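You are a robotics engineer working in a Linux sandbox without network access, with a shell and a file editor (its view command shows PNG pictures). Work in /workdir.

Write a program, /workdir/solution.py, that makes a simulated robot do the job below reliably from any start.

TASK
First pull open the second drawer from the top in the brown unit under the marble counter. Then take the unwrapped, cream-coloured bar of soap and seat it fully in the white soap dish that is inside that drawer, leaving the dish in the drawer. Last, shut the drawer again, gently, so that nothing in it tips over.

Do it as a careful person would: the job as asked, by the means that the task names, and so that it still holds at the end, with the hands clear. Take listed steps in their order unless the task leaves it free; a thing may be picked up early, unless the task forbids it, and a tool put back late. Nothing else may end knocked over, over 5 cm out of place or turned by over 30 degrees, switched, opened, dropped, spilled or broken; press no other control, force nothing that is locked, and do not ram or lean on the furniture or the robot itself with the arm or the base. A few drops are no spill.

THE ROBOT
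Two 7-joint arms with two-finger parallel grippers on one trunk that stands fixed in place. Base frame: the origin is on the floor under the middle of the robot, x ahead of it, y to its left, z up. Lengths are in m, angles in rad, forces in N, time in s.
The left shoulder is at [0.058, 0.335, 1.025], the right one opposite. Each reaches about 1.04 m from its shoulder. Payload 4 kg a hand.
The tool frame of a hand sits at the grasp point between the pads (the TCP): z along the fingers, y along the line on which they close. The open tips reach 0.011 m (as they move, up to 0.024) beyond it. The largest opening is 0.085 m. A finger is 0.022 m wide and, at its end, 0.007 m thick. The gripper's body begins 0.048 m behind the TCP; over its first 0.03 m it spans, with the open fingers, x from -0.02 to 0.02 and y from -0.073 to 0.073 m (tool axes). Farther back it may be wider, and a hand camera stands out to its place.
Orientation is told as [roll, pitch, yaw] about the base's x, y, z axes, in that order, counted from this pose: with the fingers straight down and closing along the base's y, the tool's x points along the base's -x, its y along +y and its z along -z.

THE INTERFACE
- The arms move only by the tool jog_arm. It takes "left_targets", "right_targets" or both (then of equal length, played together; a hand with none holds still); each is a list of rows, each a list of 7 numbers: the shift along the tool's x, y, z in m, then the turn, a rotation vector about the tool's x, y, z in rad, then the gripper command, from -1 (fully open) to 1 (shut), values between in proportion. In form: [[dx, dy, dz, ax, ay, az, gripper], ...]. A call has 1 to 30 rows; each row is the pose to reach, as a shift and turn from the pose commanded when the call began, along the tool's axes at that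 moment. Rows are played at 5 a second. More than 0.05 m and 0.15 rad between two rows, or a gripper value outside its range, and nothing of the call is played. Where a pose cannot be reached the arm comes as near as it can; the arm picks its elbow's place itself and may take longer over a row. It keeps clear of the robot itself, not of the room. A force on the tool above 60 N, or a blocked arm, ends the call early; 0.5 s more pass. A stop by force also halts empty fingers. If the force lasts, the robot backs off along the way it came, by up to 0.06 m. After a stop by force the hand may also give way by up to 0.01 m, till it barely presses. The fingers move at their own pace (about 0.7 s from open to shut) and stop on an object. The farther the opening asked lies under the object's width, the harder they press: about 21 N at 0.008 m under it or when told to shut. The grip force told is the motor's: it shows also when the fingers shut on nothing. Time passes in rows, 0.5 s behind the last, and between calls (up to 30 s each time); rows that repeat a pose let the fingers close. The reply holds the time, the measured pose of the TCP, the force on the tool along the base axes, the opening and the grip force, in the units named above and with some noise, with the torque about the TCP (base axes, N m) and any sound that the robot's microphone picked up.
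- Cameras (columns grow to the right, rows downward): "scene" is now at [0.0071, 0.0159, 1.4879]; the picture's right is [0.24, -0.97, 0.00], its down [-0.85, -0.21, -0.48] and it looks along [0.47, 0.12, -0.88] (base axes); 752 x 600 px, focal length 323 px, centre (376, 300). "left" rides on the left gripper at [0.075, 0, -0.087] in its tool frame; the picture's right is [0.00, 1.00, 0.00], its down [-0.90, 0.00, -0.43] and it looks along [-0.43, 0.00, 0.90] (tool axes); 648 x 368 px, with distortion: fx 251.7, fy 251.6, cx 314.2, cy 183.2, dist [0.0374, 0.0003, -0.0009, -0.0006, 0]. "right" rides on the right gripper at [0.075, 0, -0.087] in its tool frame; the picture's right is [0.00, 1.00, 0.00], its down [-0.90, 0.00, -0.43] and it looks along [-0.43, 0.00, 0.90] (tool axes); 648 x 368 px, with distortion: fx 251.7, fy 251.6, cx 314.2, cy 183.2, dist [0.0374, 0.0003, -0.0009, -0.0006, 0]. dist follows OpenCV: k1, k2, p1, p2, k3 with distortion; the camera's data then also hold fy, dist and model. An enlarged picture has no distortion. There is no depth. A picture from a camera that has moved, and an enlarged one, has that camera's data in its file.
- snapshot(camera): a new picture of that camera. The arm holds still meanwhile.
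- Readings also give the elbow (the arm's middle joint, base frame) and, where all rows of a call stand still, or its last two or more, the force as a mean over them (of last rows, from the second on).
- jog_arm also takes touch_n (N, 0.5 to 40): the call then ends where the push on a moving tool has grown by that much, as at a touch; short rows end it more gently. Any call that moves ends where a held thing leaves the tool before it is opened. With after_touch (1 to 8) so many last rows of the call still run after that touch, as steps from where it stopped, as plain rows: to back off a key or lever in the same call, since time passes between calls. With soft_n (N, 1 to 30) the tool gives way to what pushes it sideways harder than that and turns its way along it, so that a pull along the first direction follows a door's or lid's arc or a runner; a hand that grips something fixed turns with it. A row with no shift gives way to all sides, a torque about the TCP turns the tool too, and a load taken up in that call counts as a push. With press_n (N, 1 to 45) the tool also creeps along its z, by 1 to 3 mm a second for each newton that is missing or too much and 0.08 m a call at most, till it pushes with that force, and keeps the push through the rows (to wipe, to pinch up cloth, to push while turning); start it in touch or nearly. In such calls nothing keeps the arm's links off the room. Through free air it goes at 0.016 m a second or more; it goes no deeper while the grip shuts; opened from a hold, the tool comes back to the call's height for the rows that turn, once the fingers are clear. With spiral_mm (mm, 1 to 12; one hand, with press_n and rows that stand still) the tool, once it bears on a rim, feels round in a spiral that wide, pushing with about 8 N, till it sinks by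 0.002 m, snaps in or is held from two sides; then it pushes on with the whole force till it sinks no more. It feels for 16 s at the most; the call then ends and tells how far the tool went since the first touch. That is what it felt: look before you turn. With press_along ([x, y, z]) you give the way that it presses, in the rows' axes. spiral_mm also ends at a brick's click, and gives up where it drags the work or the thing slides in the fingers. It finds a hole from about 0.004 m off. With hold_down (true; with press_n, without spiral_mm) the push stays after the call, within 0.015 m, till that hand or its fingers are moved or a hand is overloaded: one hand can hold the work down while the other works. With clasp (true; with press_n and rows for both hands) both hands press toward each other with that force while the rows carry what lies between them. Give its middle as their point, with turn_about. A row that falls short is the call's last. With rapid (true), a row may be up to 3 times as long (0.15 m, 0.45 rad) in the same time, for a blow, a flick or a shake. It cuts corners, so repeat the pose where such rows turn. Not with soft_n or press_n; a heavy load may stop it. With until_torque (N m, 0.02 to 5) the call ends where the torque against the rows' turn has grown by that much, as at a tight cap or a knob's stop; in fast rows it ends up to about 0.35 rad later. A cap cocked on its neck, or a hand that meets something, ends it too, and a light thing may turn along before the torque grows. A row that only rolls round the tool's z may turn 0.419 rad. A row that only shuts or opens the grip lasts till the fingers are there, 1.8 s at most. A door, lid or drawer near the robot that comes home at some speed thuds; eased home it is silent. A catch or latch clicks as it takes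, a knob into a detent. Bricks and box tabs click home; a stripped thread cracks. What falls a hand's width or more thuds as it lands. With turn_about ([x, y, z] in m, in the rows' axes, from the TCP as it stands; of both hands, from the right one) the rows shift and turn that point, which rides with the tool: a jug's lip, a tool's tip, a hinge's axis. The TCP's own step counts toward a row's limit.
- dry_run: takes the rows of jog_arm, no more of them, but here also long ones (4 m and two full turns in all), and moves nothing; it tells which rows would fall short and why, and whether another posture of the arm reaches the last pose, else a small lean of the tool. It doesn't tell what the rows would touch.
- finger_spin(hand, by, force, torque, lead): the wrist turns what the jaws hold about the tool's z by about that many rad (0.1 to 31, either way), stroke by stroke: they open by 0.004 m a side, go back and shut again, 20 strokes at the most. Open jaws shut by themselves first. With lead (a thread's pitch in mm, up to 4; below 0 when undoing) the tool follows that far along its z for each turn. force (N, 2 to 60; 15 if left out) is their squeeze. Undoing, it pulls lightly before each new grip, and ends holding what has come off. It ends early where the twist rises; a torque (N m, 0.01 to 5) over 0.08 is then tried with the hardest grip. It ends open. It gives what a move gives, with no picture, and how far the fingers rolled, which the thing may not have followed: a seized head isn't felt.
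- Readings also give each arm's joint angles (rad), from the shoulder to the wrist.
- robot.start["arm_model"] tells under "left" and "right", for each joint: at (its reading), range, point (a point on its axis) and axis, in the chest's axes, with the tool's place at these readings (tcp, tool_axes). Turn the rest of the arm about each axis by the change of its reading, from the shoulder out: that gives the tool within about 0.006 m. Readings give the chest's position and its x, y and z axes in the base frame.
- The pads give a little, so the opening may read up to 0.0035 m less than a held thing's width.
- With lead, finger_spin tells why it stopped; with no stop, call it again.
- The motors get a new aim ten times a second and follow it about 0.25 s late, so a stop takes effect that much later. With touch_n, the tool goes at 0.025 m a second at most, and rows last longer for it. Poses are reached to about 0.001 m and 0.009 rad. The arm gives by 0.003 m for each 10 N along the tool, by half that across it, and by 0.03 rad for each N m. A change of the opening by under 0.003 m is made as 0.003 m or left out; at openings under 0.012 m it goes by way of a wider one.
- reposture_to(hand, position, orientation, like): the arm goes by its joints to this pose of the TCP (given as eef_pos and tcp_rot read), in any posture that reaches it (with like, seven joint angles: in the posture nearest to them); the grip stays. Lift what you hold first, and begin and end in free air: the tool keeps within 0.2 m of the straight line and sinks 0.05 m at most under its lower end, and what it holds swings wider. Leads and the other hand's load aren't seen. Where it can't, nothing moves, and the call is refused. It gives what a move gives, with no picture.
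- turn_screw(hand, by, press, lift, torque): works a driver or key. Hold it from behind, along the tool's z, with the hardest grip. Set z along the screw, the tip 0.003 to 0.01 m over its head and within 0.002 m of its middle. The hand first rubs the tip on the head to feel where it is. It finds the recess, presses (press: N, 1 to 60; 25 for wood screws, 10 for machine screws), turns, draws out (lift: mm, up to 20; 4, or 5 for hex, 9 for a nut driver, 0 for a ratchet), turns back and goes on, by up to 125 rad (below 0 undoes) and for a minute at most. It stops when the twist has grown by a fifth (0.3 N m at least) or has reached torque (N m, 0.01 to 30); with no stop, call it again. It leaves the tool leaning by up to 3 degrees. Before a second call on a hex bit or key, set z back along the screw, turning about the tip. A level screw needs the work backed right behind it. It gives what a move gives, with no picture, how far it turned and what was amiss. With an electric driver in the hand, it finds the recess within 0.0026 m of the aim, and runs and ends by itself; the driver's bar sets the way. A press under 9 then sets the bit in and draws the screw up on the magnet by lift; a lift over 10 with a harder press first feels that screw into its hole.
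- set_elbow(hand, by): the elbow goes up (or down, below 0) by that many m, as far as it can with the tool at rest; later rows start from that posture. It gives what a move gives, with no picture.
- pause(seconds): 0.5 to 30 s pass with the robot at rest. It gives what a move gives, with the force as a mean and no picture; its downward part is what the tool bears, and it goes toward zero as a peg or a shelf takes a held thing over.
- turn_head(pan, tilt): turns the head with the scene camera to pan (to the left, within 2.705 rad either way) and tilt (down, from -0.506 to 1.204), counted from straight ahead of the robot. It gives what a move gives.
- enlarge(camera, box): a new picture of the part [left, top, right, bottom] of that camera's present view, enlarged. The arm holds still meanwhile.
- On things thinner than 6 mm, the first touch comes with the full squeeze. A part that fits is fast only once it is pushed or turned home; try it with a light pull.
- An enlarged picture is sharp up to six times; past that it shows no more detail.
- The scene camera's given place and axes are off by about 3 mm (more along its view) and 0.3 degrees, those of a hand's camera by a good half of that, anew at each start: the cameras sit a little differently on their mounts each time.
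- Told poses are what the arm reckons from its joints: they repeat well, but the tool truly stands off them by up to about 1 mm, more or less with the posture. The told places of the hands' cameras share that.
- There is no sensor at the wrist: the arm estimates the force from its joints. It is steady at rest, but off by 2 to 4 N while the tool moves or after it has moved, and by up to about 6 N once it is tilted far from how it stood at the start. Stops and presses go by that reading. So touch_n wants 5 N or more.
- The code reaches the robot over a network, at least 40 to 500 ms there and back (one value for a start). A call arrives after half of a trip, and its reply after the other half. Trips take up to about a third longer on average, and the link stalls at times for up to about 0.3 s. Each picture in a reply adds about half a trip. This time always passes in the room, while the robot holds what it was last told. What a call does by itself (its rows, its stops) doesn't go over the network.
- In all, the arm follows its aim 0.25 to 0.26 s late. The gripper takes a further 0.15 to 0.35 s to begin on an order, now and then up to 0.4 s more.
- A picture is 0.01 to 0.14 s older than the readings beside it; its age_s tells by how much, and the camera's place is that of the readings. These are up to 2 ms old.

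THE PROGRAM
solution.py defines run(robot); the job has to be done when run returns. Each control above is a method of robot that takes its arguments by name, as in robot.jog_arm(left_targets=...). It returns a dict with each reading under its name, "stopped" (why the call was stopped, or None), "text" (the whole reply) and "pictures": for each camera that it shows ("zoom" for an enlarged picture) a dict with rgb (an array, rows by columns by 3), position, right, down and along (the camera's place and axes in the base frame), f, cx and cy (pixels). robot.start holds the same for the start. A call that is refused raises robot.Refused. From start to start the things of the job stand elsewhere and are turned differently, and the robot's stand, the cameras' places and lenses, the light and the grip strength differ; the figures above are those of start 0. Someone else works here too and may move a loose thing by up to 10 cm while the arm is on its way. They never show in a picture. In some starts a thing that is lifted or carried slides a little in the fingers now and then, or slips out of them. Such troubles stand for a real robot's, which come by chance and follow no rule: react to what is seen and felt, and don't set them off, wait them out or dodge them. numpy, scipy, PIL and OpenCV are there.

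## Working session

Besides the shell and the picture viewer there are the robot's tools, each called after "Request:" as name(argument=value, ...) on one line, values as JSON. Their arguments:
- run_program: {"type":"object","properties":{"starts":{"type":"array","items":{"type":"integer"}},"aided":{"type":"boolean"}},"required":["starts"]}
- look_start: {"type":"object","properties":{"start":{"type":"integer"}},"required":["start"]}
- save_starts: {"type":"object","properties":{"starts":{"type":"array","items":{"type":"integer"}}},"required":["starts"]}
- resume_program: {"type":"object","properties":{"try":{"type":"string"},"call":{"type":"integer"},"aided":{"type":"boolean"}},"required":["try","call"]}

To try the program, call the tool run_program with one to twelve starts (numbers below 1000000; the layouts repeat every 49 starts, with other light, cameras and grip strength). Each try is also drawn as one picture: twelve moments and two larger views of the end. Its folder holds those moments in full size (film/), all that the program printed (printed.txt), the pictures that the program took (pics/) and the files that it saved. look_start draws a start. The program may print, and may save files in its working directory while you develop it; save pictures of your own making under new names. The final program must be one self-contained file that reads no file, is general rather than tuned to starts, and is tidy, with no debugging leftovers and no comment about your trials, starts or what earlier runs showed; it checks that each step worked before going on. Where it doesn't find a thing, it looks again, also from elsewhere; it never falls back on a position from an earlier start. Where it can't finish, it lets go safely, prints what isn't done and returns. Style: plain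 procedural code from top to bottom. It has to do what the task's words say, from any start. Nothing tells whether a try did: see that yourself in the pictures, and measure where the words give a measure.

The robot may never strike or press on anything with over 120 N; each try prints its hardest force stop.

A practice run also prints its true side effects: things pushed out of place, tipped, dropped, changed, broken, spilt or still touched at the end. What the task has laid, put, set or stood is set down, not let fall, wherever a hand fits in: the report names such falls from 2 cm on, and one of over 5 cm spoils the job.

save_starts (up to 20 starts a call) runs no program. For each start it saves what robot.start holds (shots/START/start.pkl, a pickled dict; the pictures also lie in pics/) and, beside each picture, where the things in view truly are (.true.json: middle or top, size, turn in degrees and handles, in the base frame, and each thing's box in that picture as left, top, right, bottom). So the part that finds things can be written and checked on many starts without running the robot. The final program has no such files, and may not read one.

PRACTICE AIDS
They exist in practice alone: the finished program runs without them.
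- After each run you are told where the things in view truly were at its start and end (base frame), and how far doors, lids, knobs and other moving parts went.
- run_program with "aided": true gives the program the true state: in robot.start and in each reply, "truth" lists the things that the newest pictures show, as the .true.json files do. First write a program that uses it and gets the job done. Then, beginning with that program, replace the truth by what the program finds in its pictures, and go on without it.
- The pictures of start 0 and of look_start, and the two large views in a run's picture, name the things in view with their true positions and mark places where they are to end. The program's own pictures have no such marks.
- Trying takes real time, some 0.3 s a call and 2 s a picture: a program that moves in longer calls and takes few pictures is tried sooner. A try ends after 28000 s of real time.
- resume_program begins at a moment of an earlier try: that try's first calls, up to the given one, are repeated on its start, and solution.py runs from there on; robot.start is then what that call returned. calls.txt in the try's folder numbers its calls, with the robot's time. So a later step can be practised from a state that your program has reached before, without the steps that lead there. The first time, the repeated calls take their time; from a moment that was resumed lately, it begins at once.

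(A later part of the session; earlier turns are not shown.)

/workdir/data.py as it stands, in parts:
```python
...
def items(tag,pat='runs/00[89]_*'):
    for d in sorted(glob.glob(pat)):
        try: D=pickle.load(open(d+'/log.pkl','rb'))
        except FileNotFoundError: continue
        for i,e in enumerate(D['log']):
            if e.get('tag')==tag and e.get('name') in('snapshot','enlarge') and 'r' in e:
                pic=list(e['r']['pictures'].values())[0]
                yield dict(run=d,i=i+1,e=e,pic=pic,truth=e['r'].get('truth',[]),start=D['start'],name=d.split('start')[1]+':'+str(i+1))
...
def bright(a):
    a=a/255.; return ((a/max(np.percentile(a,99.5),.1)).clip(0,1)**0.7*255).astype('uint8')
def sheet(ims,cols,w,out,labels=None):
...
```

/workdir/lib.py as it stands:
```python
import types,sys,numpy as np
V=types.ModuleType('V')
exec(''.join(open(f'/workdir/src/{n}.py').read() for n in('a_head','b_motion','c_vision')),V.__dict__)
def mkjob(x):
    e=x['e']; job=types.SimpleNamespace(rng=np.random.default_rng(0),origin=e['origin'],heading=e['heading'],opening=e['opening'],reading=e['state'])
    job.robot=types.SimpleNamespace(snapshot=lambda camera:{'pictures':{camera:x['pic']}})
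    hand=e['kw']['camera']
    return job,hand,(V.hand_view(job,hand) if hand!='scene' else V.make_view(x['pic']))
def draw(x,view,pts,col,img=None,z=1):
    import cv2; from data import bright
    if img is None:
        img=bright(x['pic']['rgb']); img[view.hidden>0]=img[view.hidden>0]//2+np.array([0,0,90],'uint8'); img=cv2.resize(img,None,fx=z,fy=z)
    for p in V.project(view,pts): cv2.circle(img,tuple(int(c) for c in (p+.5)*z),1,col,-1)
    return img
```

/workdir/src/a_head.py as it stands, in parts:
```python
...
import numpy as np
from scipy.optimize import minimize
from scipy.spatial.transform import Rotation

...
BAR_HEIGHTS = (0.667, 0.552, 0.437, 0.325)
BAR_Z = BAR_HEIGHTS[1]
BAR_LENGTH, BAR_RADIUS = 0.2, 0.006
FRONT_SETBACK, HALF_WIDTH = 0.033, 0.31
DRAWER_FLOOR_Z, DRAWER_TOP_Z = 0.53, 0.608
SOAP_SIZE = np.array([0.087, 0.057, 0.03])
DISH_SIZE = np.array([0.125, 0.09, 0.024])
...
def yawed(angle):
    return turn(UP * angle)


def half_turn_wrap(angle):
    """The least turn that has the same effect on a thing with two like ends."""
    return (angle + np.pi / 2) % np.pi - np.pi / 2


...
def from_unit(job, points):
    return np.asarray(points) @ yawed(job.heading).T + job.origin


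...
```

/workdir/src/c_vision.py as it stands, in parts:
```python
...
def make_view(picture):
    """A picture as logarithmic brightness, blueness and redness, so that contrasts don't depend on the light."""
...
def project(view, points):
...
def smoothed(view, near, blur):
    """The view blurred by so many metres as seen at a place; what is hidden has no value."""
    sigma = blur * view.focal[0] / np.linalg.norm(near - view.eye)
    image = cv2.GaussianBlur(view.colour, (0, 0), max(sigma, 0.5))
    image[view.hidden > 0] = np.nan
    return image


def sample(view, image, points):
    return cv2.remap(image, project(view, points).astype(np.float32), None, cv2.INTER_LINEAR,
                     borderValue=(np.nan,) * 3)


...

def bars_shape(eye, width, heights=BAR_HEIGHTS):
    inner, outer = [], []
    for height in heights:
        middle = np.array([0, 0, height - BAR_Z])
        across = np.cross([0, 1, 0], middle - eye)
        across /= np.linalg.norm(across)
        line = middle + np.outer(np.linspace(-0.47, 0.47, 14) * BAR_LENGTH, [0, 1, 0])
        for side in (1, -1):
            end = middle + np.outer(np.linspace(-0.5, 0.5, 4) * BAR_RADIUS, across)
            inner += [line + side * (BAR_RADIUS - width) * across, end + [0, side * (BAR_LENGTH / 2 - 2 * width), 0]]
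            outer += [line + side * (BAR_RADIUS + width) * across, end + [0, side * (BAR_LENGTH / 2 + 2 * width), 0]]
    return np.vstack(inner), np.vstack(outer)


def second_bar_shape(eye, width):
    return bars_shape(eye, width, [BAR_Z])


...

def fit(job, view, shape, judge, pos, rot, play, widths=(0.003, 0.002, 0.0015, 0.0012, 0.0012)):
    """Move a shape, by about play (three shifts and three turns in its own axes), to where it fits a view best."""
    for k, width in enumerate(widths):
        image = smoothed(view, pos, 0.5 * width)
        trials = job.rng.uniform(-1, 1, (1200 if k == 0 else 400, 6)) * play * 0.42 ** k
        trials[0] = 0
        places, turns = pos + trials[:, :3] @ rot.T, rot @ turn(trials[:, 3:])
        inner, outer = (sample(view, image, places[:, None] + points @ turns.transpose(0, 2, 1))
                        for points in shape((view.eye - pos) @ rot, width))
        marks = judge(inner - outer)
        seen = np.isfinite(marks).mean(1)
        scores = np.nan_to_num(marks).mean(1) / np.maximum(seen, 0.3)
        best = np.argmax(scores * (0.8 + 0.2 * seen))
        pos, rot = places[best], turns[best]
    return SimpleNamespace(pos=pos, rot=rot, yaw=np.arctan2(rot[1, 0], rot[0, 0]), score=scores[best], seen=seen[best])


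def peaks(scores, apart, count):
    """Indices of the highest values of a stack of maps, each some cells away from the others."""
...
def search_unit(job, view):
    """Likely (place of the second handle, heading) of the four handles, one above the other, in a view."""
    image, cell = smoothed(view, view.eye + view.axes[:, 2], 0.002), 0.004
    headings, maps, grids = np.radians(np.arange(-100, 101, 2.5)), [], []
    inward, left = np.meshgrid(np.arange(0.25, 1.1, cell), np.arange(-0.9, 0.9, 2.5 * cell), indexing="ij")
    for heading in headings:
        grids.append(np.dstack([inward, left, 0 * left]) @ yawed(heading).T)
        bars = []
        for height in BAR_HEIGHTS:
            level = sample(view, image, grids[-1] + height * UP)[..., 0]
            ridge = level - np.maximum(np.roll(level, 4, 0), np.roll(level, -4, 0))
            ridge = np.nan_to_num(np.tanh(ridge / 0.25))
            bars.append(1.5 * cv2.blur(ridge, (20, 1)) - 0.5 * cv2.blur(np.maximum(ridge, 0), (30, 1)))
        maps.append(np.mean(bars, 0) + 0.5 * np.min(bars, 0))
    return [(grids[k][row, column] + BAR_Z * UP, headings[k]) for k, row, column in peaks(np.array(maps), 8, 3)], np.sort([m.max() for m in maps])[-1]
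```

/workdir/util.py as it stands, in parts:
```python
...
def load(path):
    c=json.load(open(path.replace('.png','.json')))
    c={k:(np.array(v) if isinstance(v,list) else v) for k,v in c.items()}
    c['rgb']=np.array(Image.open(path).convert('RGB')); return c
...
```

```bash
cd /workdir && cat > t_handle.py <<'EOF'
from lib import *; from data import *
import time
ims=[];labs=[]
for x in items('handle'):
    job,hand,view=mkjob(x)
    t=[t for t in x['truth'] if t['name'].startswith('second')]
    H=V.from_unit(job,[-job.opening,0,V.BAR_Z])
    if t and 'handles' in t[0]: Ht=np.array(t[0]['handles'][0])
    else: Ht=H
    R=V.yawed(job.heading)
    rng=np.random.default_rng(1)
    p0=Ht+R@[rng.uniform(-.01,.01),rng.uniform(-.015,.015),0]; 
    t0=time.time()
    f=V.fit(job,view,V.second_bar_shape,V.judge_bars,p0,V.yawed(job.heading+rng.uniform(-.02,.02)),[.016,.025,0,0,0,.04],(.003,.002,.0015,.0012,.0012))
    print(x['name'],hand[0],f'o{job.opening:.2f} dist{np.linalg.norm(view.eye-Ht):.2f}',((Ht-H)@R*1000).round(1).tolist(),'err',((f.pos-Ht)@R*1000).round(1).tolist(),f'{np.degrees(V.half_turn_wrap(f.yaw-job.heading)):.1f} s{f.score:.2f} seen{f.seen:.2f} {time.time()-t0:.1f}s')
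    a,b=V.second_bar_shape((view.eye-f.pos)@f.rot,0.0)
    ims.append(draw(x,view,f.pos+a@f.rot.T,(255,0,0))); labs.append(x['name'])
sheet(ims[:16],4,480,'pics/t_handle.jpg',labs)
EOF
python3 t_handle.py
```

```text
0:6 r o0.00 dist0.22 [0.0, 0.0, 0.0] err [-1.1, 4.6, 0.0] 1.0 s0.73 seen0.83 0.0s
0:40 r o0.35 dist0.22 [0.6, 0.0, 0.0] err [-2.5, 2.4, 0.0] 0.2 s0.88 seen0.83 0.0s
17:6 l o0.00 dist0.22 [0.0, 0.0, 0.0] err [-2.1, -4.1, 0.0] -0.3 s0.72 seen0.89 0.0s
17:18 l o0.19 dist0.21 [4.4, 0.0, 0.0] err [12.4, 19.6, 0.0] 0.4 s0.58 seen0.83 0.0s
17:86 l o0.35 dist0.22 [4.1, 0.0, 0.0] err [10.8, 16.0, 0.0] -0.1 s0.80 seen0.75 0.0s
17:102 r o0.08 dist0.21 [4.0, 0.0, 0.0] err [4.8, -6.7, 0.0] -0.5 s0.85 seen1.00 0.0s
2:6 r o0.00 dist0.19 [0.0, 0.0, 0.0] err [-0.4, 8.2, 0.0] 0.4 s0.68 seen0.78 0.0s
2:88 r o0.35 dist0.22 [0.2, -0.0, 0.0] err [1.3, -0.1, 0.0] 0.0 s0.92 seen0.83 0.0s
22:6 r o0.00 dist0.19 [0.0, 0.0, 0.0] err [3.0, 10.7, 0.0] 0.4 s0.62 seen0.78 0.0s
22:59 r o0.35 dist0.19 [-0.1, 0.0, 0.0] err [3.2, 9.2, 0.0] 1.1 s0.86 seen0.78 0.0s
24:6 l o0.00 dist0.22 [0.0, 0.0, 0.0] err [-1.7, 0.2, 0.0] -0.1 s0.74 seen0.83 0.0s
24:18 l o0.15 dist0.21 [0.4, 0.0, 0.0] err [11.3, 20.7, 0.0] -0.4 s0.64 seen0.72 0.0s
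25:6 r o0.00 dist0.19 [0.0, 0.0, 0.0] err [-0.8, 2.6, 0.0] 0.6 s0.59 seen0.78 0.0s
25:19 r o0.27 dist0.19 [5.9, 0.0, 0.0] err [7.3, 20.3, 0.0] 0.0 s0.79 seen0.72 0.0s
25:55 r o0.35 dist0.19 [6.6, 0.0, 0.0] err [7.1, 19.7, 0.0] 0.2 s0.87 seen0.72 0.0s
25:68 r o0.08 dist0.19 [5.8, 0.0, 0.0] err [-0.4, 3.4, 0.0] 0.5 s0.83 seen0.78 0.0s
25:80 r o-0.00 dist0.18 [-2.5, 0.0, 0.0] err [-1.0, 3.6, 0.0] 0.7 s0.61 seen0.78 0.0s
26:6 r o0.00 dist0.22 [0.0, 0.0, 0.0] err [0.7, -0.6, 0.0] 0.1 s0.74 seen0.83 0.0s
26:88 r o0.35 dist0.23 [10.1, 0.0, 0.0] err [0.9, -0.0, 0.0] -0.3 s0.91 seen0.89 0.0s
26:105 l o-0.00 dist0.20 [-2.8, -0.0, 0.0] err [1.5, -2.6, 0.0] 0.2 s0.68 seen1.00 0.0s
3:6 r o0.00 dist0.19 [0.0, 0.0, 0.0] err [2.1, 7.0, 0.0] -0.3 s0.67 seen0.78 0.0s
3:40 r o0.35 dist0.19 [0.4, 0.0, 0.0] err [-0.9, 4.3, 0.0] 0.3 s0.80 seen0.78 0.0s
30:6 r o0.00 dist0.19 [0.0, 0.0, 0.0] err [3.6, 6.4, 0.0] 0.0 s0.64 seen0.78 0.0s
30:39 r o0.31 dist0.22 [1.6, -0.7, 0.0] err [-6.1, -5.0, 0.0] 0.5 s0.85 seen0.83 0.0s
35:6 r o0.00 dist0.19 [0.0, 0.0, 0.0] err [-1.8, 5.0, 0.0] 1.2 s0.53 seen0.78 0.0s
35:40 r o0.35 dist0.19 [1.1, 0.0, 0.0] err [2.7, -11.4, 0.0] -3.9 s0.60 seen0.72 0.0s
4:6 l o0.00 dist0.22 [0.0, 0.0, 0.0] err [0.4, -1.8, 0.0] -0.3 s0.75 seen0.89 0.0s
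4:17 l o0.09 dist0.21 [9.1, 0.0, 0.0] err [-1.4, -0.4, 0.0] -1.2 s0.61 seen0.83 0.0s
6:6 l o0.00 dist0.19 [0.0, 0.0, 0.0] err [-2.9, -0.9, 0.0] -0.2 s0.73 seen0.78 0.0s
6:18 l o0.22 dist0.19 [-0.1, 0.7, 0.0] err [10.0, 17.2, 0.0] 0.0 s0.83 seen0.69 0.0s
8:6 r o0.00 dist0.22 [0.0, 0.0, 0.0] err [-0.6, 0.0, 0.0] 0.8 s0.78 seen0.83 0.0s
8:40 r o0.35 dist0.22 [1.0, 0.0, 0.0] err [-1.2, -0.6, 0.0] 0.4 s0.91 seen0.83 0.0s
```

View /workdir/pics/t_handle.jpg

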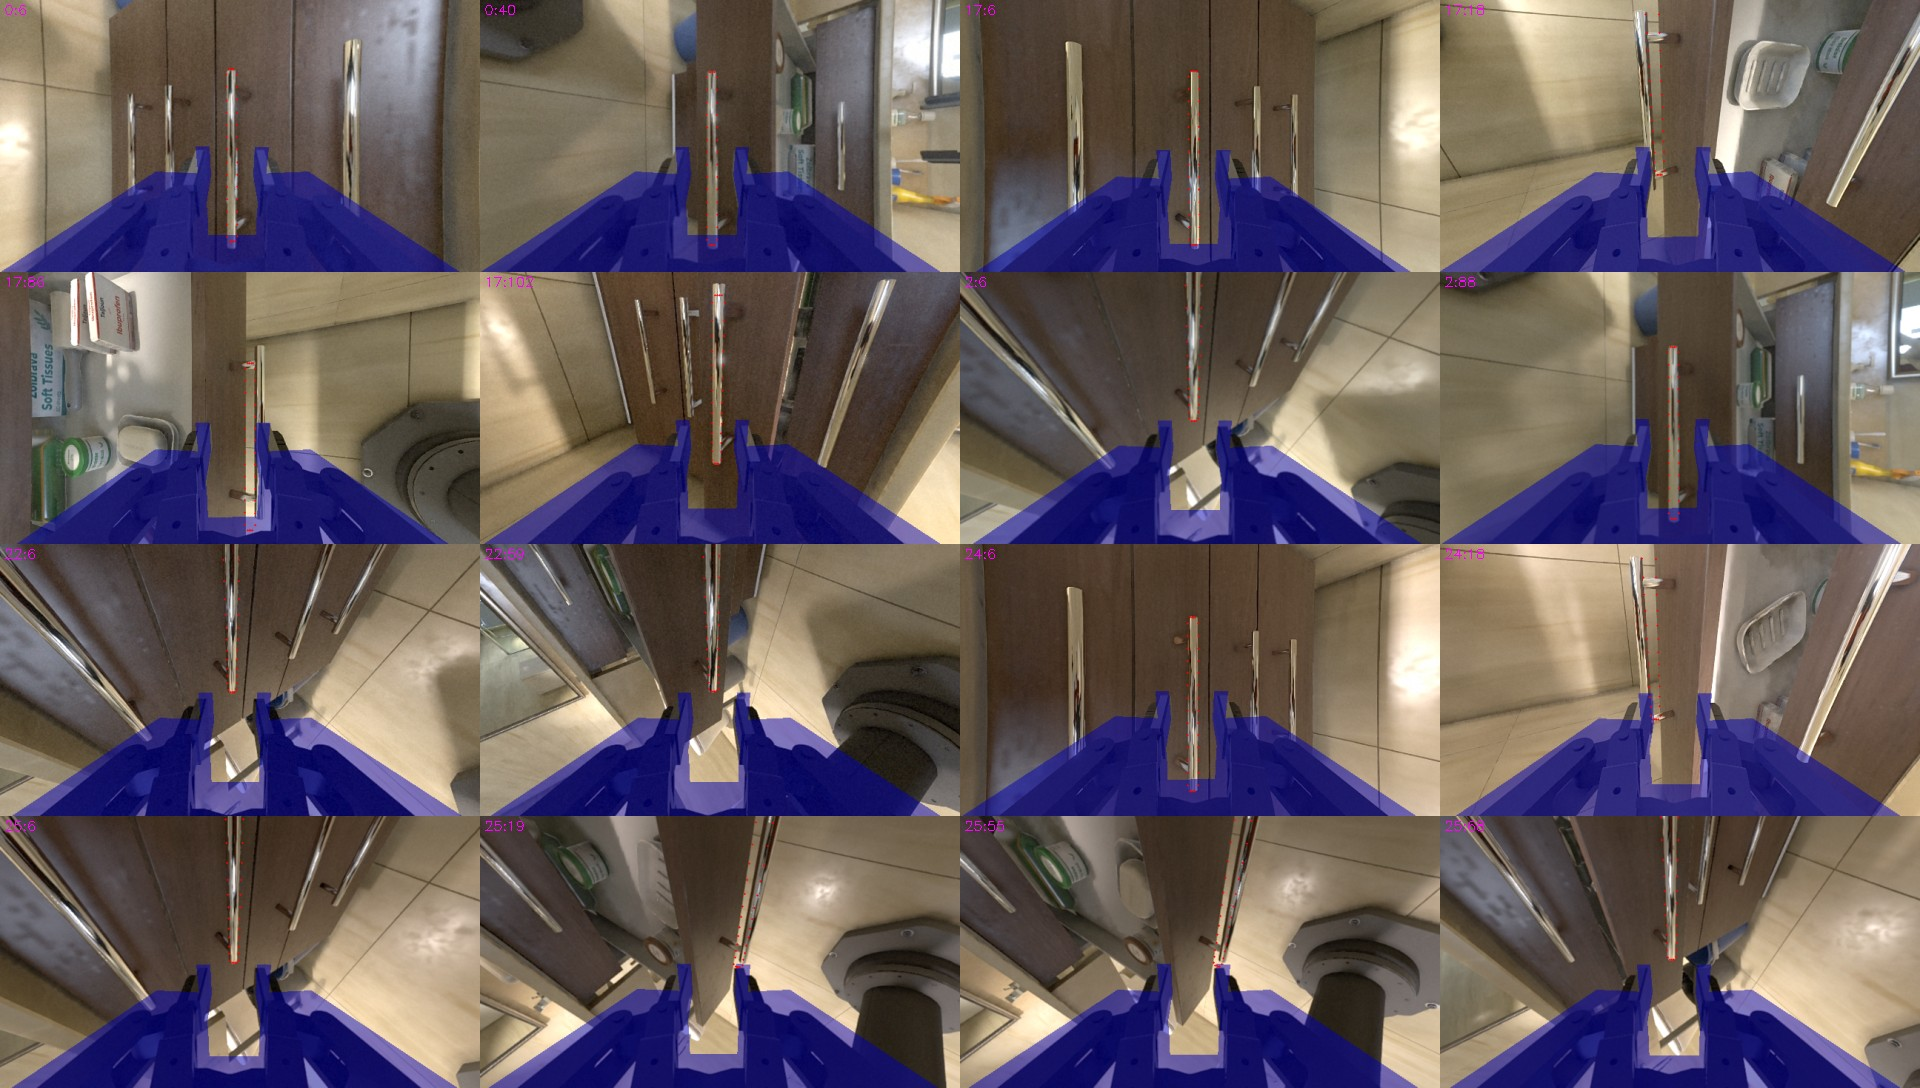

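```bash
cd /workdir && cat > t_front.py <<'EOF'
from lib import *; from data import *
U,Z=np.meshgrid(np.arange(-0.02,0.09,0.0005),np.arange(0.47,0.63,0.0005),indexing='ij')
acc=[]
for x in items('handle'):
    job,hand,view=mkjob(x)
    if job.opening<0.05: continue
    t=[t for t in x['truth'] if t['name'].startswith('second')]
    Ht=np.array(t[0]['handles'][0]); R=V.yawed(job.heading)
    img=V.smoothed(view,Ht,0.0005); tot=[]
    e=(view.eye-Ht*[1,1,0])@R
    d=np.dstack([U-e[0],0*U,Z-e[2]]); n=np.dstack([-d[...,2],0*U,d[...,0]]); n/=np.linalg.norm(n,axis=2,keepdims=True)
    for l in np.linspace(-.15,.15,15):
        P=np.dstack([U,0*U+l,Z])
        a,b=[V.sample(view,img,(P+s*0.001*n)@R.T+Ht*[1,1,0])[...,0] for s in(1,-1)]
        tot.append(np.tanh((a-b)/0.4))
    acc.append(np.nan_to_num(np.nanmean(tot,0)))
m=np.mean(acc,0)
for sign in(1,-1):
    for k,r,c in V.peaks(sign*m[None].copy(),10,4): print(sign,round(U[r,c],4),round(Z[r,c],4),round(m[r,c],2))
cv2.imwrite('pics/t_front.png',cv2.resize(np.uint8(128+127*m.T[::-1]),None,fx=2,fy=2))
EOF
python3 t_front.py 2>&1 | grep -v -i warn; cat > t_handle2.py <<'EOF'
from lib import *; from data import *
for x in items('handle'):
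    job,hand,view=mkjob(x)
    if x['i']!=6: continue
    Ht=V.from_unit(job,[0,0,V.BAR_Z]); R=V.yawed(job.heading); out=[]
    for seed in range(3):
        rng=np.random.default_rng(seed)
        p0=Ht+R@[rng.uniform(-.01,.01),rng.uniform(-.015,.015),0]
        f=V.fit(job,view,V.bars_shape,V.judge_bars,p0,V.yawed(job.heading+rng.uniform(-.02,.02)),[.016,.025,0,0,0,.04],(.003,.002,.0015,.0012,.0012))
        out+=[((f.pos-Ht)@R*1000).round(1)[:2].tolist(),f'{np.degrees(V.half_turn_wrap(f.yaw-job.heading)):.1f} s{f.score:.2f} seen{f.seen:.2f} |']
    print(x['name'],*out)
EOF
python3 t_handle2.py
```

```text
1 0.0135 0.535 0.51
1 0.055 0.607 0.41
1 0.0035 0.5425 0.38
1 0.0595 0.6015 0.34
-1 0.0185 0.5465 -0.52
-1 0.0015 0.558 -0.51
-1 -0.007 0.563 -0.44
-1 0.016 0.5515 -0.36
0:6 [-1.6, 2.8] 0.9 s0.62 seen0.70 | [-1.6, 2.7] 0.9 s0.62 seen0.70 | [-1.6, 2.6] 1.0 s0.62 seen0.70 |
17:6 [-1.5, -3.7] -0.1 s0.66 seen0.74 | [-1.3, -3.8] -0.6 s0.65 seen0.74 | [-1.0, -3.6] -0.7 s0.64 seen0.74 |
2:6 [-0.4, 6.2] 0.4 s0.58 seen0.67 | [-0.5, 5.1] 0.6 s0.58 seen0.67 | [-0.4, 6.2] 0.5 s0.58 seen0.67 |
22:6 [2.5, 8.8] 0.4 s0.56 seen0.67 | [2.5, 9.0] 0.4 s0.56 seen0.67 | [2.5, 9.0] 0.4 s0.56 seen0.67 |
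24:6 [-0.6, -0.9] -0.2 s0.61 seen0.70 | [-0.5, -1.3] -0.2 s0.61 seen0.70 | [-0.5, -1.0] -0.1 s0.61 seen0.70 |
25:6 [2.0, 6.4] 0.8 s0.62 seen0.67 | [1.9, 6.4] 0.8 s0.62 seen0.67 | [2.0, 6.5] 0.8 s0.62 seen0.67 |
26:6 [1.8, 1.7] 0.2 s0.66 seen0.70 | [1.2, 0.3] 0.0 s0.66 seen0.70 | [1.5, 1.7] 0.1 s0.66 seen0.70 |
3:6 [-0.3, 7.0] -1.4 s0.52 seen0.67 | [2.7, 8.5] -0.9 s0.57 seen0.67 | [3.1, 7.7] -0.2 s0.57 seen0.67 |
30:6 [1.2, 1.7] 1.3 s0.53 seen0.65 | [1.4, 1.7] 1.4 s0.53 seen0.65 | [1.5, 3.8] 0.0 s0.54 seen0.66 |
35:6 [0.5, 4.3] 1.1 s0.50 seen0.66 | [0.6, 3.7] 0.3 s0.53 seen0.66 | [0.5, 4.5] 1.3 s0.50 seen0.66 |
4:6 [1.4, -2.2] 0.2 s0.66 seen0.72 | [1.4, -2.1] 0.2 s0.66 seen0.72 | [1.4, -2.2] 0.2 s0.66 seen0.72 |
6:6 [-2.9, -0.7] -0.3 s0.55 seen0.65 | [-2.9, -0.8] -0.3 s0.55 seen0.65 | [-2.9, -0.8] -0.3 s0.55 seen0.65 |
8:6 [-0.3, 0.5] 1.2 s0.64 seen0.70 | [-0.5, 0.5] 0.8 s0.63 seen0.70 | [-0.4, 0.4] 1.0 s0.64 seen0.70 |
```

View /workdir/pics/t_front.png

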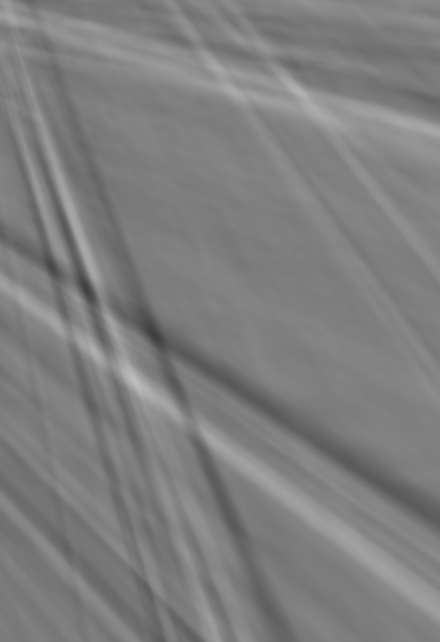

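```bash
cd /workdir && cat >> data.py <<'EOF'
def starts(rng=range(36)):
    import json
    for s in rng:
        d=pickle.load(open(f'shots/{s}/start.pkl','rb')); T=json.load(open(f'shots/{s}/pics/000_scene.true.json'))['things']
        t=[t for t in T if t['name'].startswith('second')][0]
        yield s,d,T,np.array(t['handles'][0]),np.arctan2(-t['axis'][1],-t['axis'][0])
EOF
cat > t_edge.py <<'EOF'
from lib import *; from data import *
import warnings; warnings.simplefilter('ignore')
U,Z=np.meshgrid(np.arange(-0.04,0.06,0.001),np.arange(0.68,0.78,0.001),indexing='ij')
acc=[];ims=[]
for s,d,T,Ht,hd in starts():
    view=V.make_view(d['pictures']['scene']); R=V.yawed(hd)
    img=V.smoothed(view,Ht,0.0005); tot=[]
    e=(view.eye-Ht*[1,1,0])@R
    dd=np.dstack([U-e[0],0*U,Z-e[2]]); n=np.dstack([-dd[...,2],0*U,dd[...,0]]); n/=np.linalg.norm(n,axis=2,keepdims=True)
    for l in np.linspace(-.28,.9,30):
        P=np.dstack([U,0*U+l,Z])
        a,b=[V.sample(view,img,(P+s*0.004*n)@R.T+Ht*[1,1,0])[...,0] for s in(1,-1)]
        tot.append(np.tanh((a-b)/0.5))
    acc.append(np.nan_to_num(np.nanmean(tot,0)))
    L,W=np.meshgrid(np.arange(1.3,-0.4,-0.002),np.arange(0.12,-0.2,-0.002))
    ims.append(bright(cv2.remap(d['pictures']['scene']['rgb'],V.project(view,np.dstack([W,L,0*W+0.748])@R.T+Ht*[1,1,0]).astype('f'),None,1)))
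m=np.mean(acc,0)
for sign in(1,-1):
    for k,r,c in V.peaks(sign*m[None].copy(),10,3): print(sign,round(U[r,c],4),round(Z[r,c],4),round(m[r,c],2))
print(np.round(m[:,68],2)[20:70]); print(np.round(m[33,:],2)[20:80])
sheet(ims[:12],2,850,'pics/t_edge.jpg')
EOF
python3 t_edge.py
```

```text
1 0.0 0.733 0.5
1 0.008 0.722 0.49
1 -0.007 0.743 0.49
-1 0.014 0.692 -0.1
-1 0.007 0.702 -0.09
-1 -0.003 0.716 -0.09
[0.1  0.18 0.27 0.33 0.37 0.4  0.43 0.45 0.47 0.48 0.48 0.46 0.44 0.4
 0.37 0.35 0.34 0.33 0.32 0.31 0.29 0.26 0.23 0.19 0.15 0.11 0.08 0.05
 0.03 0.02 0.02 0.02 0.02 0.03 0.03 0.04 0.04 0.04 0.04 0.04 0.04 0.03
 0.03 0.03 0.03 0.03 0.03 0.03 0.03 0.03]
[-0.06 -0.05 -0.03 -0.02 -0.01 -0.01 -0.    0.    0.01  0.01  0.   -0.
 -0.01 -0.02 -0.03 -0.04 -0.05 -0.05 -0.06 -0.07 -0.08 -0.08 -0.08 -0.07
 -0.07 -0.06 -0.05 -0.03  0.01  0.05  0.11  0.16  0.22  0.28  0.33  0.36
  0.39  0.42  0.44  0.45  0.47  0.48  0.49  0.49  0.48  0.47  0.45  0.43
  0.4   0.38  0.36  0.35  0.34  0.34  0.34  0.33  0.31  0.3   0.28  0.26]
```

View /workdir/pics/t_edge.jpg

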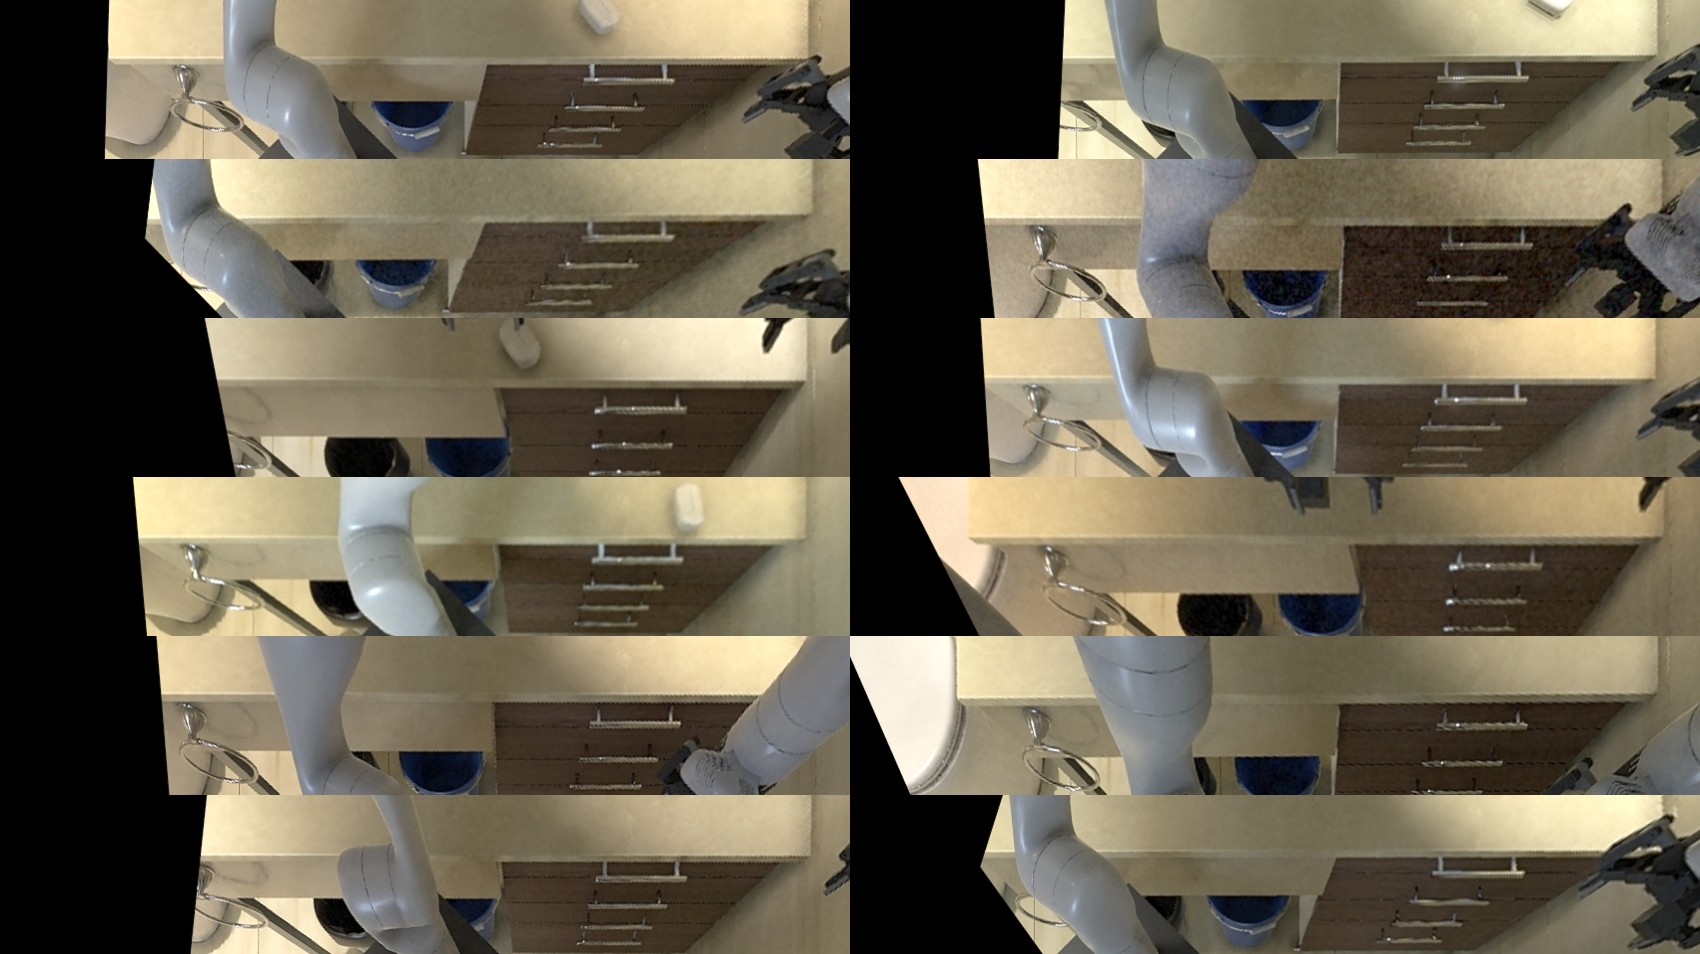

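```bash
cd /workdir && python3 - <<'EOF'
import re
s=open('src/c_vision.py').read()
a=s.index('def bars_shape'); b=s.index('def fit(')
s=s[:a]+'''def edge_pairs(eye, width, inward, height, length, light_side):
    """Pairs across an edge that runs along the unit; it is lighter above (1) or below (-1) as the eye sees it."""
    middle = np.array([inward, 0, height - BAR_Z])
    across = np.cross(middle - eye, [0, 1, 0])
    across *= light_side * width / np.linalg.norm(across)
    line = middle + np.outer(np.linspace(-0.5, 0.5, int(length / 0.012)) * length, [0, 1, 0])
    return np.array([line + across, line - across])


def bar_pairs(eye, width, height):
    """Pairs across the two sides and the two ends of a handle."""
    pairs = []
    for side in (1, -1):
        rim = edge_pairs(eye, BAR_RADIUS, 0, height, 0.9 * BAR_LENGTH, side)
        pairs.append(rim[0] + np.multiply.outer([-1, 1], rim[0] - rim[1]) * width / (2 * BAR_RADIUS))
        end = np.linspace(rim[0, 0], rim[1, 0], 6)[1:-1] * [1, 0, 1]
        pairs.append([end + [0, side * (BAR_LENGTH / 2 + out), 0] for out in (-2 * width, 2 * width)])
    return np.concatenate(pairs, 1)


def handles_shape(eye, width):
    return np.concatenate([bar_pairs(eye, width, height) for height in BAR_HEIGHTS], 1)


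def counter_shape(eye, width):
    return edge_pairs(eye, width, *COUNTER_EDGE, 1.7 * HALF_WIDTH, 1)


def open_front_shape(eye, width):
    return np.concatenate([bar_pairs(eye, width, BAR_Z), edge_pairs(eye, width, *FRONT_TOP_EDGE, HALF_WIDTH, 1),
                           edge_pairs(eye, width, *FRONT_LOW_EDGE, HALF_WIDTH, -1)], 1)


def judge_furniture(step):
    return np.tanh(np.maximum(step[..., 0], -0.5 * step[..., 0]) / 0.5)


'''+s[b:]
s=s.replace(", np.sort([m.max() for m in maps])[-1]","")
open('src/c_vision.py','w').write(s)
s=open('src/a_head.py').read()
s=s.replace("from scipy.optimize import minimize\n","")
s=s.replace("SOAP_SIZE = ","COUNTER_EDGE, FRONT_TOP_EDGE, FRONT_LOW_EDGE = (-0.007, 0.73), (0.055, 0.607), (0.036, 0.497)\nSOAP_SIZE = ")
open('src/a_head.py','w').write(s)
EOF
cat > t_head.py <<'EOF'
from lib import *; from data import *
job=types.SimpleNamespace(rng=np.random.default_rng(0))
def test(view,H,hd):
    f=V.fit(job,view,V.handles_shape,V.judge_furniture,H+V.yawed(hd)@[.003,.005,0],V.yawed(hd+.01),[.008,.015,0,0,0,.05],(.004,.004,.003))
    g=V.fit(job,view,V.counter_shape,lambda s:np.tanh(s[...,0]/1.0),f.pos,f.rot,[.012,0,0,0,0,.04],(.004,.003,.003,.003))
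    return [*((f.pos-H)@V.yawed(hd)*1000)[:2],np.degrees(f.yaw-hd),f.score,((g.pos-H)@V.yawed(hd)*1000)[0],np.degrees(g.yaw-hd),g.score]
np.set_printoptions(precision=2,suppress=True,linewidth=200)
A=np.array([test(V.make_view(d['pictures']['scene']),H,hd) for s,d,T,H,hd in starts()])
print(A.mean(0),A.std(0),A.min(0),A.max(0),sep='\n'); print(A[:,5])
A=np.array([test(V.make_view(x['pic']),x['e']['origin']+V.BAR_Z*V.UP,x['e']['heading']) for x in items('unit')])
print(A)
EOF
python3 t_head.py
cat > t_handle.py <<'EOF'
from lib import *; from data import *
for x in items('handle'):
    job,hand,view=mkjob(x)
    t=[t for t in x['truth'] if t['name'].startswith('second')]
    Ht=np.array(t[0]['handles'][0]); R=V.yawed(job.heading); out=[]
    for sh in ([V.open_front_shape] if job.opening>0.04 else [V.handles_shape]):
      for d in(-.012,.012):
        f=V.fit(job,view,sh,V.judge_furniture,Ht+R@[d,0.003,0],R,[.025,0,0,0,0,0],(.002,.0015,.0012,.0012))
        out+=[((f.pos-Ht)@R*1000).round(1)[0],f's{f.score:.2f} seen{f.seen:.2f} |']
    print(x['name'],f'o{job.opening:.2f}',*out)
EOF
python3 t_handle.py
```

```text
[ 2.77 -3.1   0.15  0.87  7.7   0.07  0.76]
[3.85 5.08 0.29 0.03 3.68 0.21 0.07]
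[ -7.15 -15.31  -0.31   0.8   -0.28  -0.37   0.55]
[11.28  7.47  0.85  0.92 15.97  0.6   0.88]
[-0.02  0.25  0.35  0.14 -0.07 -0.05 -0.11 -0.06 -0.12  0.27 -0.14  0.06  0.02 -0.12 -0.06  0.41  0.11  0.07 -0.08  0.07  0.13  0.6   0.22  0.26 -0.37 -0.27 -0.15  0.33  0.03  0.14  0.53  0.25  0.13
  0.02  0.09 -0.2 ]
[[  2.94  -4.73  -0.3    0.74   8.68  -0.05   0.68]
 [ -0.5    2.51   0.48   0.7    5.81   0.25   0.75]
 [  5.5   -5.83   0.66   0.78  12.15   0.38   0.66]
 [  1.5   -9.1    0.44   0.82   7.78   0.25   0.74]
 [ -3.03   3.47   0.4    0.84   4.03  -0.31   0.6 ]
 [  0.92   4.93   0.06   0.86   7.    -0.38   0.74]
 [ -2.58  -3.03   0.25   0.83   3.09  -0.19   0.69]
 [ -1.5  -11.33  -0.08   0.88   6.     0.11   0.79]
 [  0.59 -10.36   0.71   0.78   6.97   0.02   0.6 ]
 [ -1.45 -15.55  -0.01   0.8    5.93  -0.15   0.75]
 [ -5.77   3.51   0.21   0.84   1.33  -0.18   0.72]
 [ -2.48   5.04  -0.19   0.8    2.33  -0.09   0.75]
 [  2.44  -3.19   0.07   0.76   8.62  -0.21   0.74]]
0:6 o0.00 -1.7 s0.61 seen0.72 | -1.7 s0.61 seen0.72 |
0:40 o0.35 -1.6 s0.54 seen0.77 | -1.7 s0.54 seen0.77 |
17:6 o0.00 -1.4 s0.55 seen0.72 | -1.4 s0.55 seen0.72 |
17:18 o0.19 1.8 s0.51 seen0.75 | 1.8 s0.51 seen0.75 |
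17:86 o0.35 0.2 s0.54 seen0.69 | 0.2 s0.54 seen0.69 |
17:102 o0.08 4.8 s0.52 seen0.85 | 4.7 s0.52 seen0.85 |
2:6 o0.00 -0.7 s0.53 seen0.68 | -0.8 s0.53 seen0.68 |
2:88 o0.35 2.1 s0.56 seen0.80 | 2.2 s0.56 seen0.80 |
22:6 o0.00 2.7 s0.48 seen0.69 | 2.7 s0.48 seen0.69 |
22:59 o0.35 3.1 s0.62 seen0.72 | 3.1 s0.62 seen0.72 |
24:6 o0.00 -0.4 s0.49 seen0.69 | -0.4 s0.49 seen0.69 |
24:18 o0.15 0.3 s0.49 seen0.64 | 0.4 s0.49 seen0.64 |
25:6 o0.00 1.9 s0.56 seen0.68 | 1.9 s0.56 seen0.68 |
25:19 o0.27 2.6 s0.58 seen0.66 | 2.6 s0.58 seen0.66 |
25:55 o0.35 2.0 s0.53 seen0.66 | 2.1 s0.53 seen0.66 |
25:68 o0.08 -0.3 s0.55 seen0.72 | -0.4 s0.55 seen0.72 |
25:80 o-0.00 1.8 s0.54 seen0.68 | 1.8 s0.54 seen0.68 |
26:6 o0.00 1.7 s0.65 seen0.73 | 1.6 s0.65 seen0.73 |
26:88 o0.35 1.6 s0.59 seen0.81 | 1.5 s0.59 seen0.81 |
26:105 o-0.00 1.0 s0.51 seen0.89 | 1.0 s0.51 seen0.89 |
3:6 o0.00 2.7 s0.49 seen0.69 | 2.5 s0.49 seen0.69 |
3:40 o0.35 -1.2 s0.51 seen0.72 | -1.2 s0.51 seen0.72 |
30:6 o0.00 1.0 s0.53 seen0.68 | 1.0 s0.52 seen0.68 |
30:39 o0.31 -5.2 s0.54 seen0.80 | -5.2 s0.54 seen0.80 |
35:6 o0.00 0.4 s0.50 seen0.68 | 0.4 s0.50 seen0.68 |
35:40 o0.35 -0.2 s0.57 seen0.72 | -0.2 s0.57 seen0.72 |
4:6 o0.00 1.3 s0.53 seen0.72 | 1.3 s0.53 seen0.72 |
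4:17 o0.09 -15.7 s0.47 seen0.66 | -15.7 s0.47 seen0.66 |
6:6 o0.00 -0.1 s0.50 seen0.68 | -0.1 s0.50 seen0.68 |
6:18 o0.22 1.5 s0.52 seen0.65 | 1.6 s0.52 seen0.65 |
8:6 o0.00 -0.7 s0.62 seen0.73 | -0.5 s0.62 seen0.73 |
8:40 o0.35 -1.1 s0.55 seen0.80 | -1.2 s0.55 seen0.80 |
```

```bash
cd /workdir && python3 showlog.py 5-28 runs/009_start4 | cut -c1-220; python3 showlog.py 6-17 runs/009_start26 | cut -c1-200; python3 - <<'EOF'
from lib import *; from data import *
ims=[]
for x in items('handle'):
    if x['name'] in('4:17','17:102'):
        job,hand,view=mkjob(x)
        t=[t for t in x['truth'] if t['name'].startswith('second')]
        Ht=np.array(t[0]['handles'][0]); R=V.yawed(job.heading)
        a,b=V.open_front_shape((view.eye-Ht)@R,0.0)
        ims.append(draw(x,view,Ht+a@R.T,(255,0,0),z=1.4))
sheet(ims,2,900,'pics/t_h2.jpg')
EOF
```

```text
== runs/009_start4 cpu max 1.8
5 dry_r stroke>begin>can_follow   
6 snaps open_drawer>stroke>see_handle   
7 jog_a stroke>glide>jog t14 l [0.623, -0.182, 0.574] F[-3.5, 0.2, 3.1] g0.0321 o0.000   
8 jog_a stroke>glide>jog t16 l [0.647, -0.184, 0.556] F[-4.1, -1.2, 5.4] g0.0321 o0.000   
9 jog_a open_drawer>stroke>set_fingers t18 l [0.647, -0.184, 0.555] F[-5.0, -0.3, 5.5] g0.0117 o0.000   
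10 jog_a stroke>slide_held_drawer>jog t22 l [0.638, -0.181, 0.559] F[23.5, -6.1, -5.9] g0.0117 o0.000   
11 jog_a stroke>slide_held_drawer>jog t24 l [0.555, -0.18, 0.561] F[5.8, 2.5, 4.2] g0.0117 o0.009   
12 jog_a open_drawer>stroke>set_fingers t27 l [0.555, -0.18, 0.561] F[-0.3, 0.0, 1.4] g0.0315 o0.092   
13 jog_a stroke>glide>jog t28 l [0.523, -0.183, 0.574] F[-2.2, -0.8, 1.9] g0.0315 o0.092   
14 jog_a stroke>glide>jog t30 l [0.473, -0.182, 0.613] F[-2.0, 0.3, 0.4] g0.0315 o0.092   
15 repos stroke>begin>travel t38 l [0.545, -0.183, 0.665] F[-3.4, 0.5, 1.2] g0.0315 o0.092 q[ 0.63  1.42 -0.87  1.08 -1.59 -1.09 -0.18]   
16 dry_r stroke>begin>can_follow   
17 snaps open_drawer>stroke>see_handle   
18 jog_a stroke>glide>jog t40 l [0.543, -0.183, 0.584] F[-0.7, 0.1, 3.3] g0.0315 o0.092   
19 jog_a stroke>glide>jog t41 l [0.558, -0.183, 0.557] F[-0.7, 0.2, 1.1] g0.0315 o0.092   
20 jog_a open_drawer>stroke>set_fingers t43 l [0.564, -0.182, 0.562] F[5.1, -2.4, 1.3] g0.0117 o0.092   
21 jog_a stroke>slide_held_drawer>jog t45 l [0.526, -0.182, 0.562] F[5.1, 0.3, 3.7] g0.0117 o0.092   
22 jog_a stroke>slide_held_drawer>jog t49 l [0.426, -0.182, 0.562] F[3.6, 2.7, 3.1] g0.0117 o0.130   
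23 jog_a stroke>slide_held_drawer>jog t51 l [0.377, -0.182, 0.562] F[6.0, 0.7, 2.7] g0.0117 o0.230   
24 jog_a open_drawer>stroke>set_fingers t53 l [0.377, -0.182, 0.562] F[0.2, -0.4, 1.0] g0.0324 o0.280   
25 jog_a stroke>glide>jog t54 l [0.358, -0.183, 0.588] F[-2.2, -0.6, 1.3] g0.0324 o0.280   
26 jog_a stroke>glide>jog t56 l [0.357, -0.182, 0.664] F[-0.9, -0.8, 0.9] g0.0324 o0.280   
27 repos <genexpr>>travel t59 l [0.782, -0.11, 1.023] F[-2.4, 0.6, 2.1] g0.0324 o0.280 q[ 0.41  1.01 -0.8   1.12 -1.24 -0.96 -0.68]   
28 enlar seat_soap>survey>_zoom   
== runs/009_start26 cpu max 1.1
6 snaps open_drawer>stroke>see_handle   
7 jog_a stroke>glide>jog t18 r [0.64, 0.028, 0.572] F[0.5, -1.3, 0.7] g0.0324 o0.000   
8 jog_a stroke>glide>jog t20 r [0.657, 0.045, 0.555] F[1.0, -0.7, 0.5] g0.0324 o0.000   
9 jog_a open_drawer>stroke>set_fingers t22 r [0.658, 0.045, 0.556] F[0.8, -0.5, 0.1] g0.0115 o0.000   
10 jog_a stroke>slide_held_drawer>jog t26 r [0.647, 0.036, 0.562] F[19.7, 17.9, -5.7] g0.0115 o0.000   
11 jog_a stroke>slide_held_drawer>jog t30 r [0.569, -0.043, 0.562] F[5.3, 7.0, 2.7] g0.0115 o0.014   
12 jog_a stroke>slide_held_drawer>jog t33 r [0.498, -0.113, 0.563] F[3.9, 6.9, 3.2] g0.0115 o0.124   
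13 jog_a stroke>slide_held_drawer>jog t37 r [0.427, -0.184, 0.563] F[5.4, 6.7, 3.4] g0.0115 o0.224   
14 jog_a stroke>slide_held_drawer>jog t38 r [0.413, -0.199, 0.562] F[6.1, 6.9, 0.1] g0.0115 o0.325   
15 jog_a open_drawer>stroke>set_fingers t40 r [0.413, -0.199, 0.562] F[2.7, 0.9, -1.0] g0.0317 o0.345   
16 jog_a stroke>glide>jog t42 r [0.393, -0.221, 0.578] F[2.0, 0.9, -1.0] g0.0317 o0.345   
17 jog_a stroke>glide>jog t43 r [0.355, -0.257, 0.613] F[1.9, 0.7, -0.4] g0.0317 o0.345   
```

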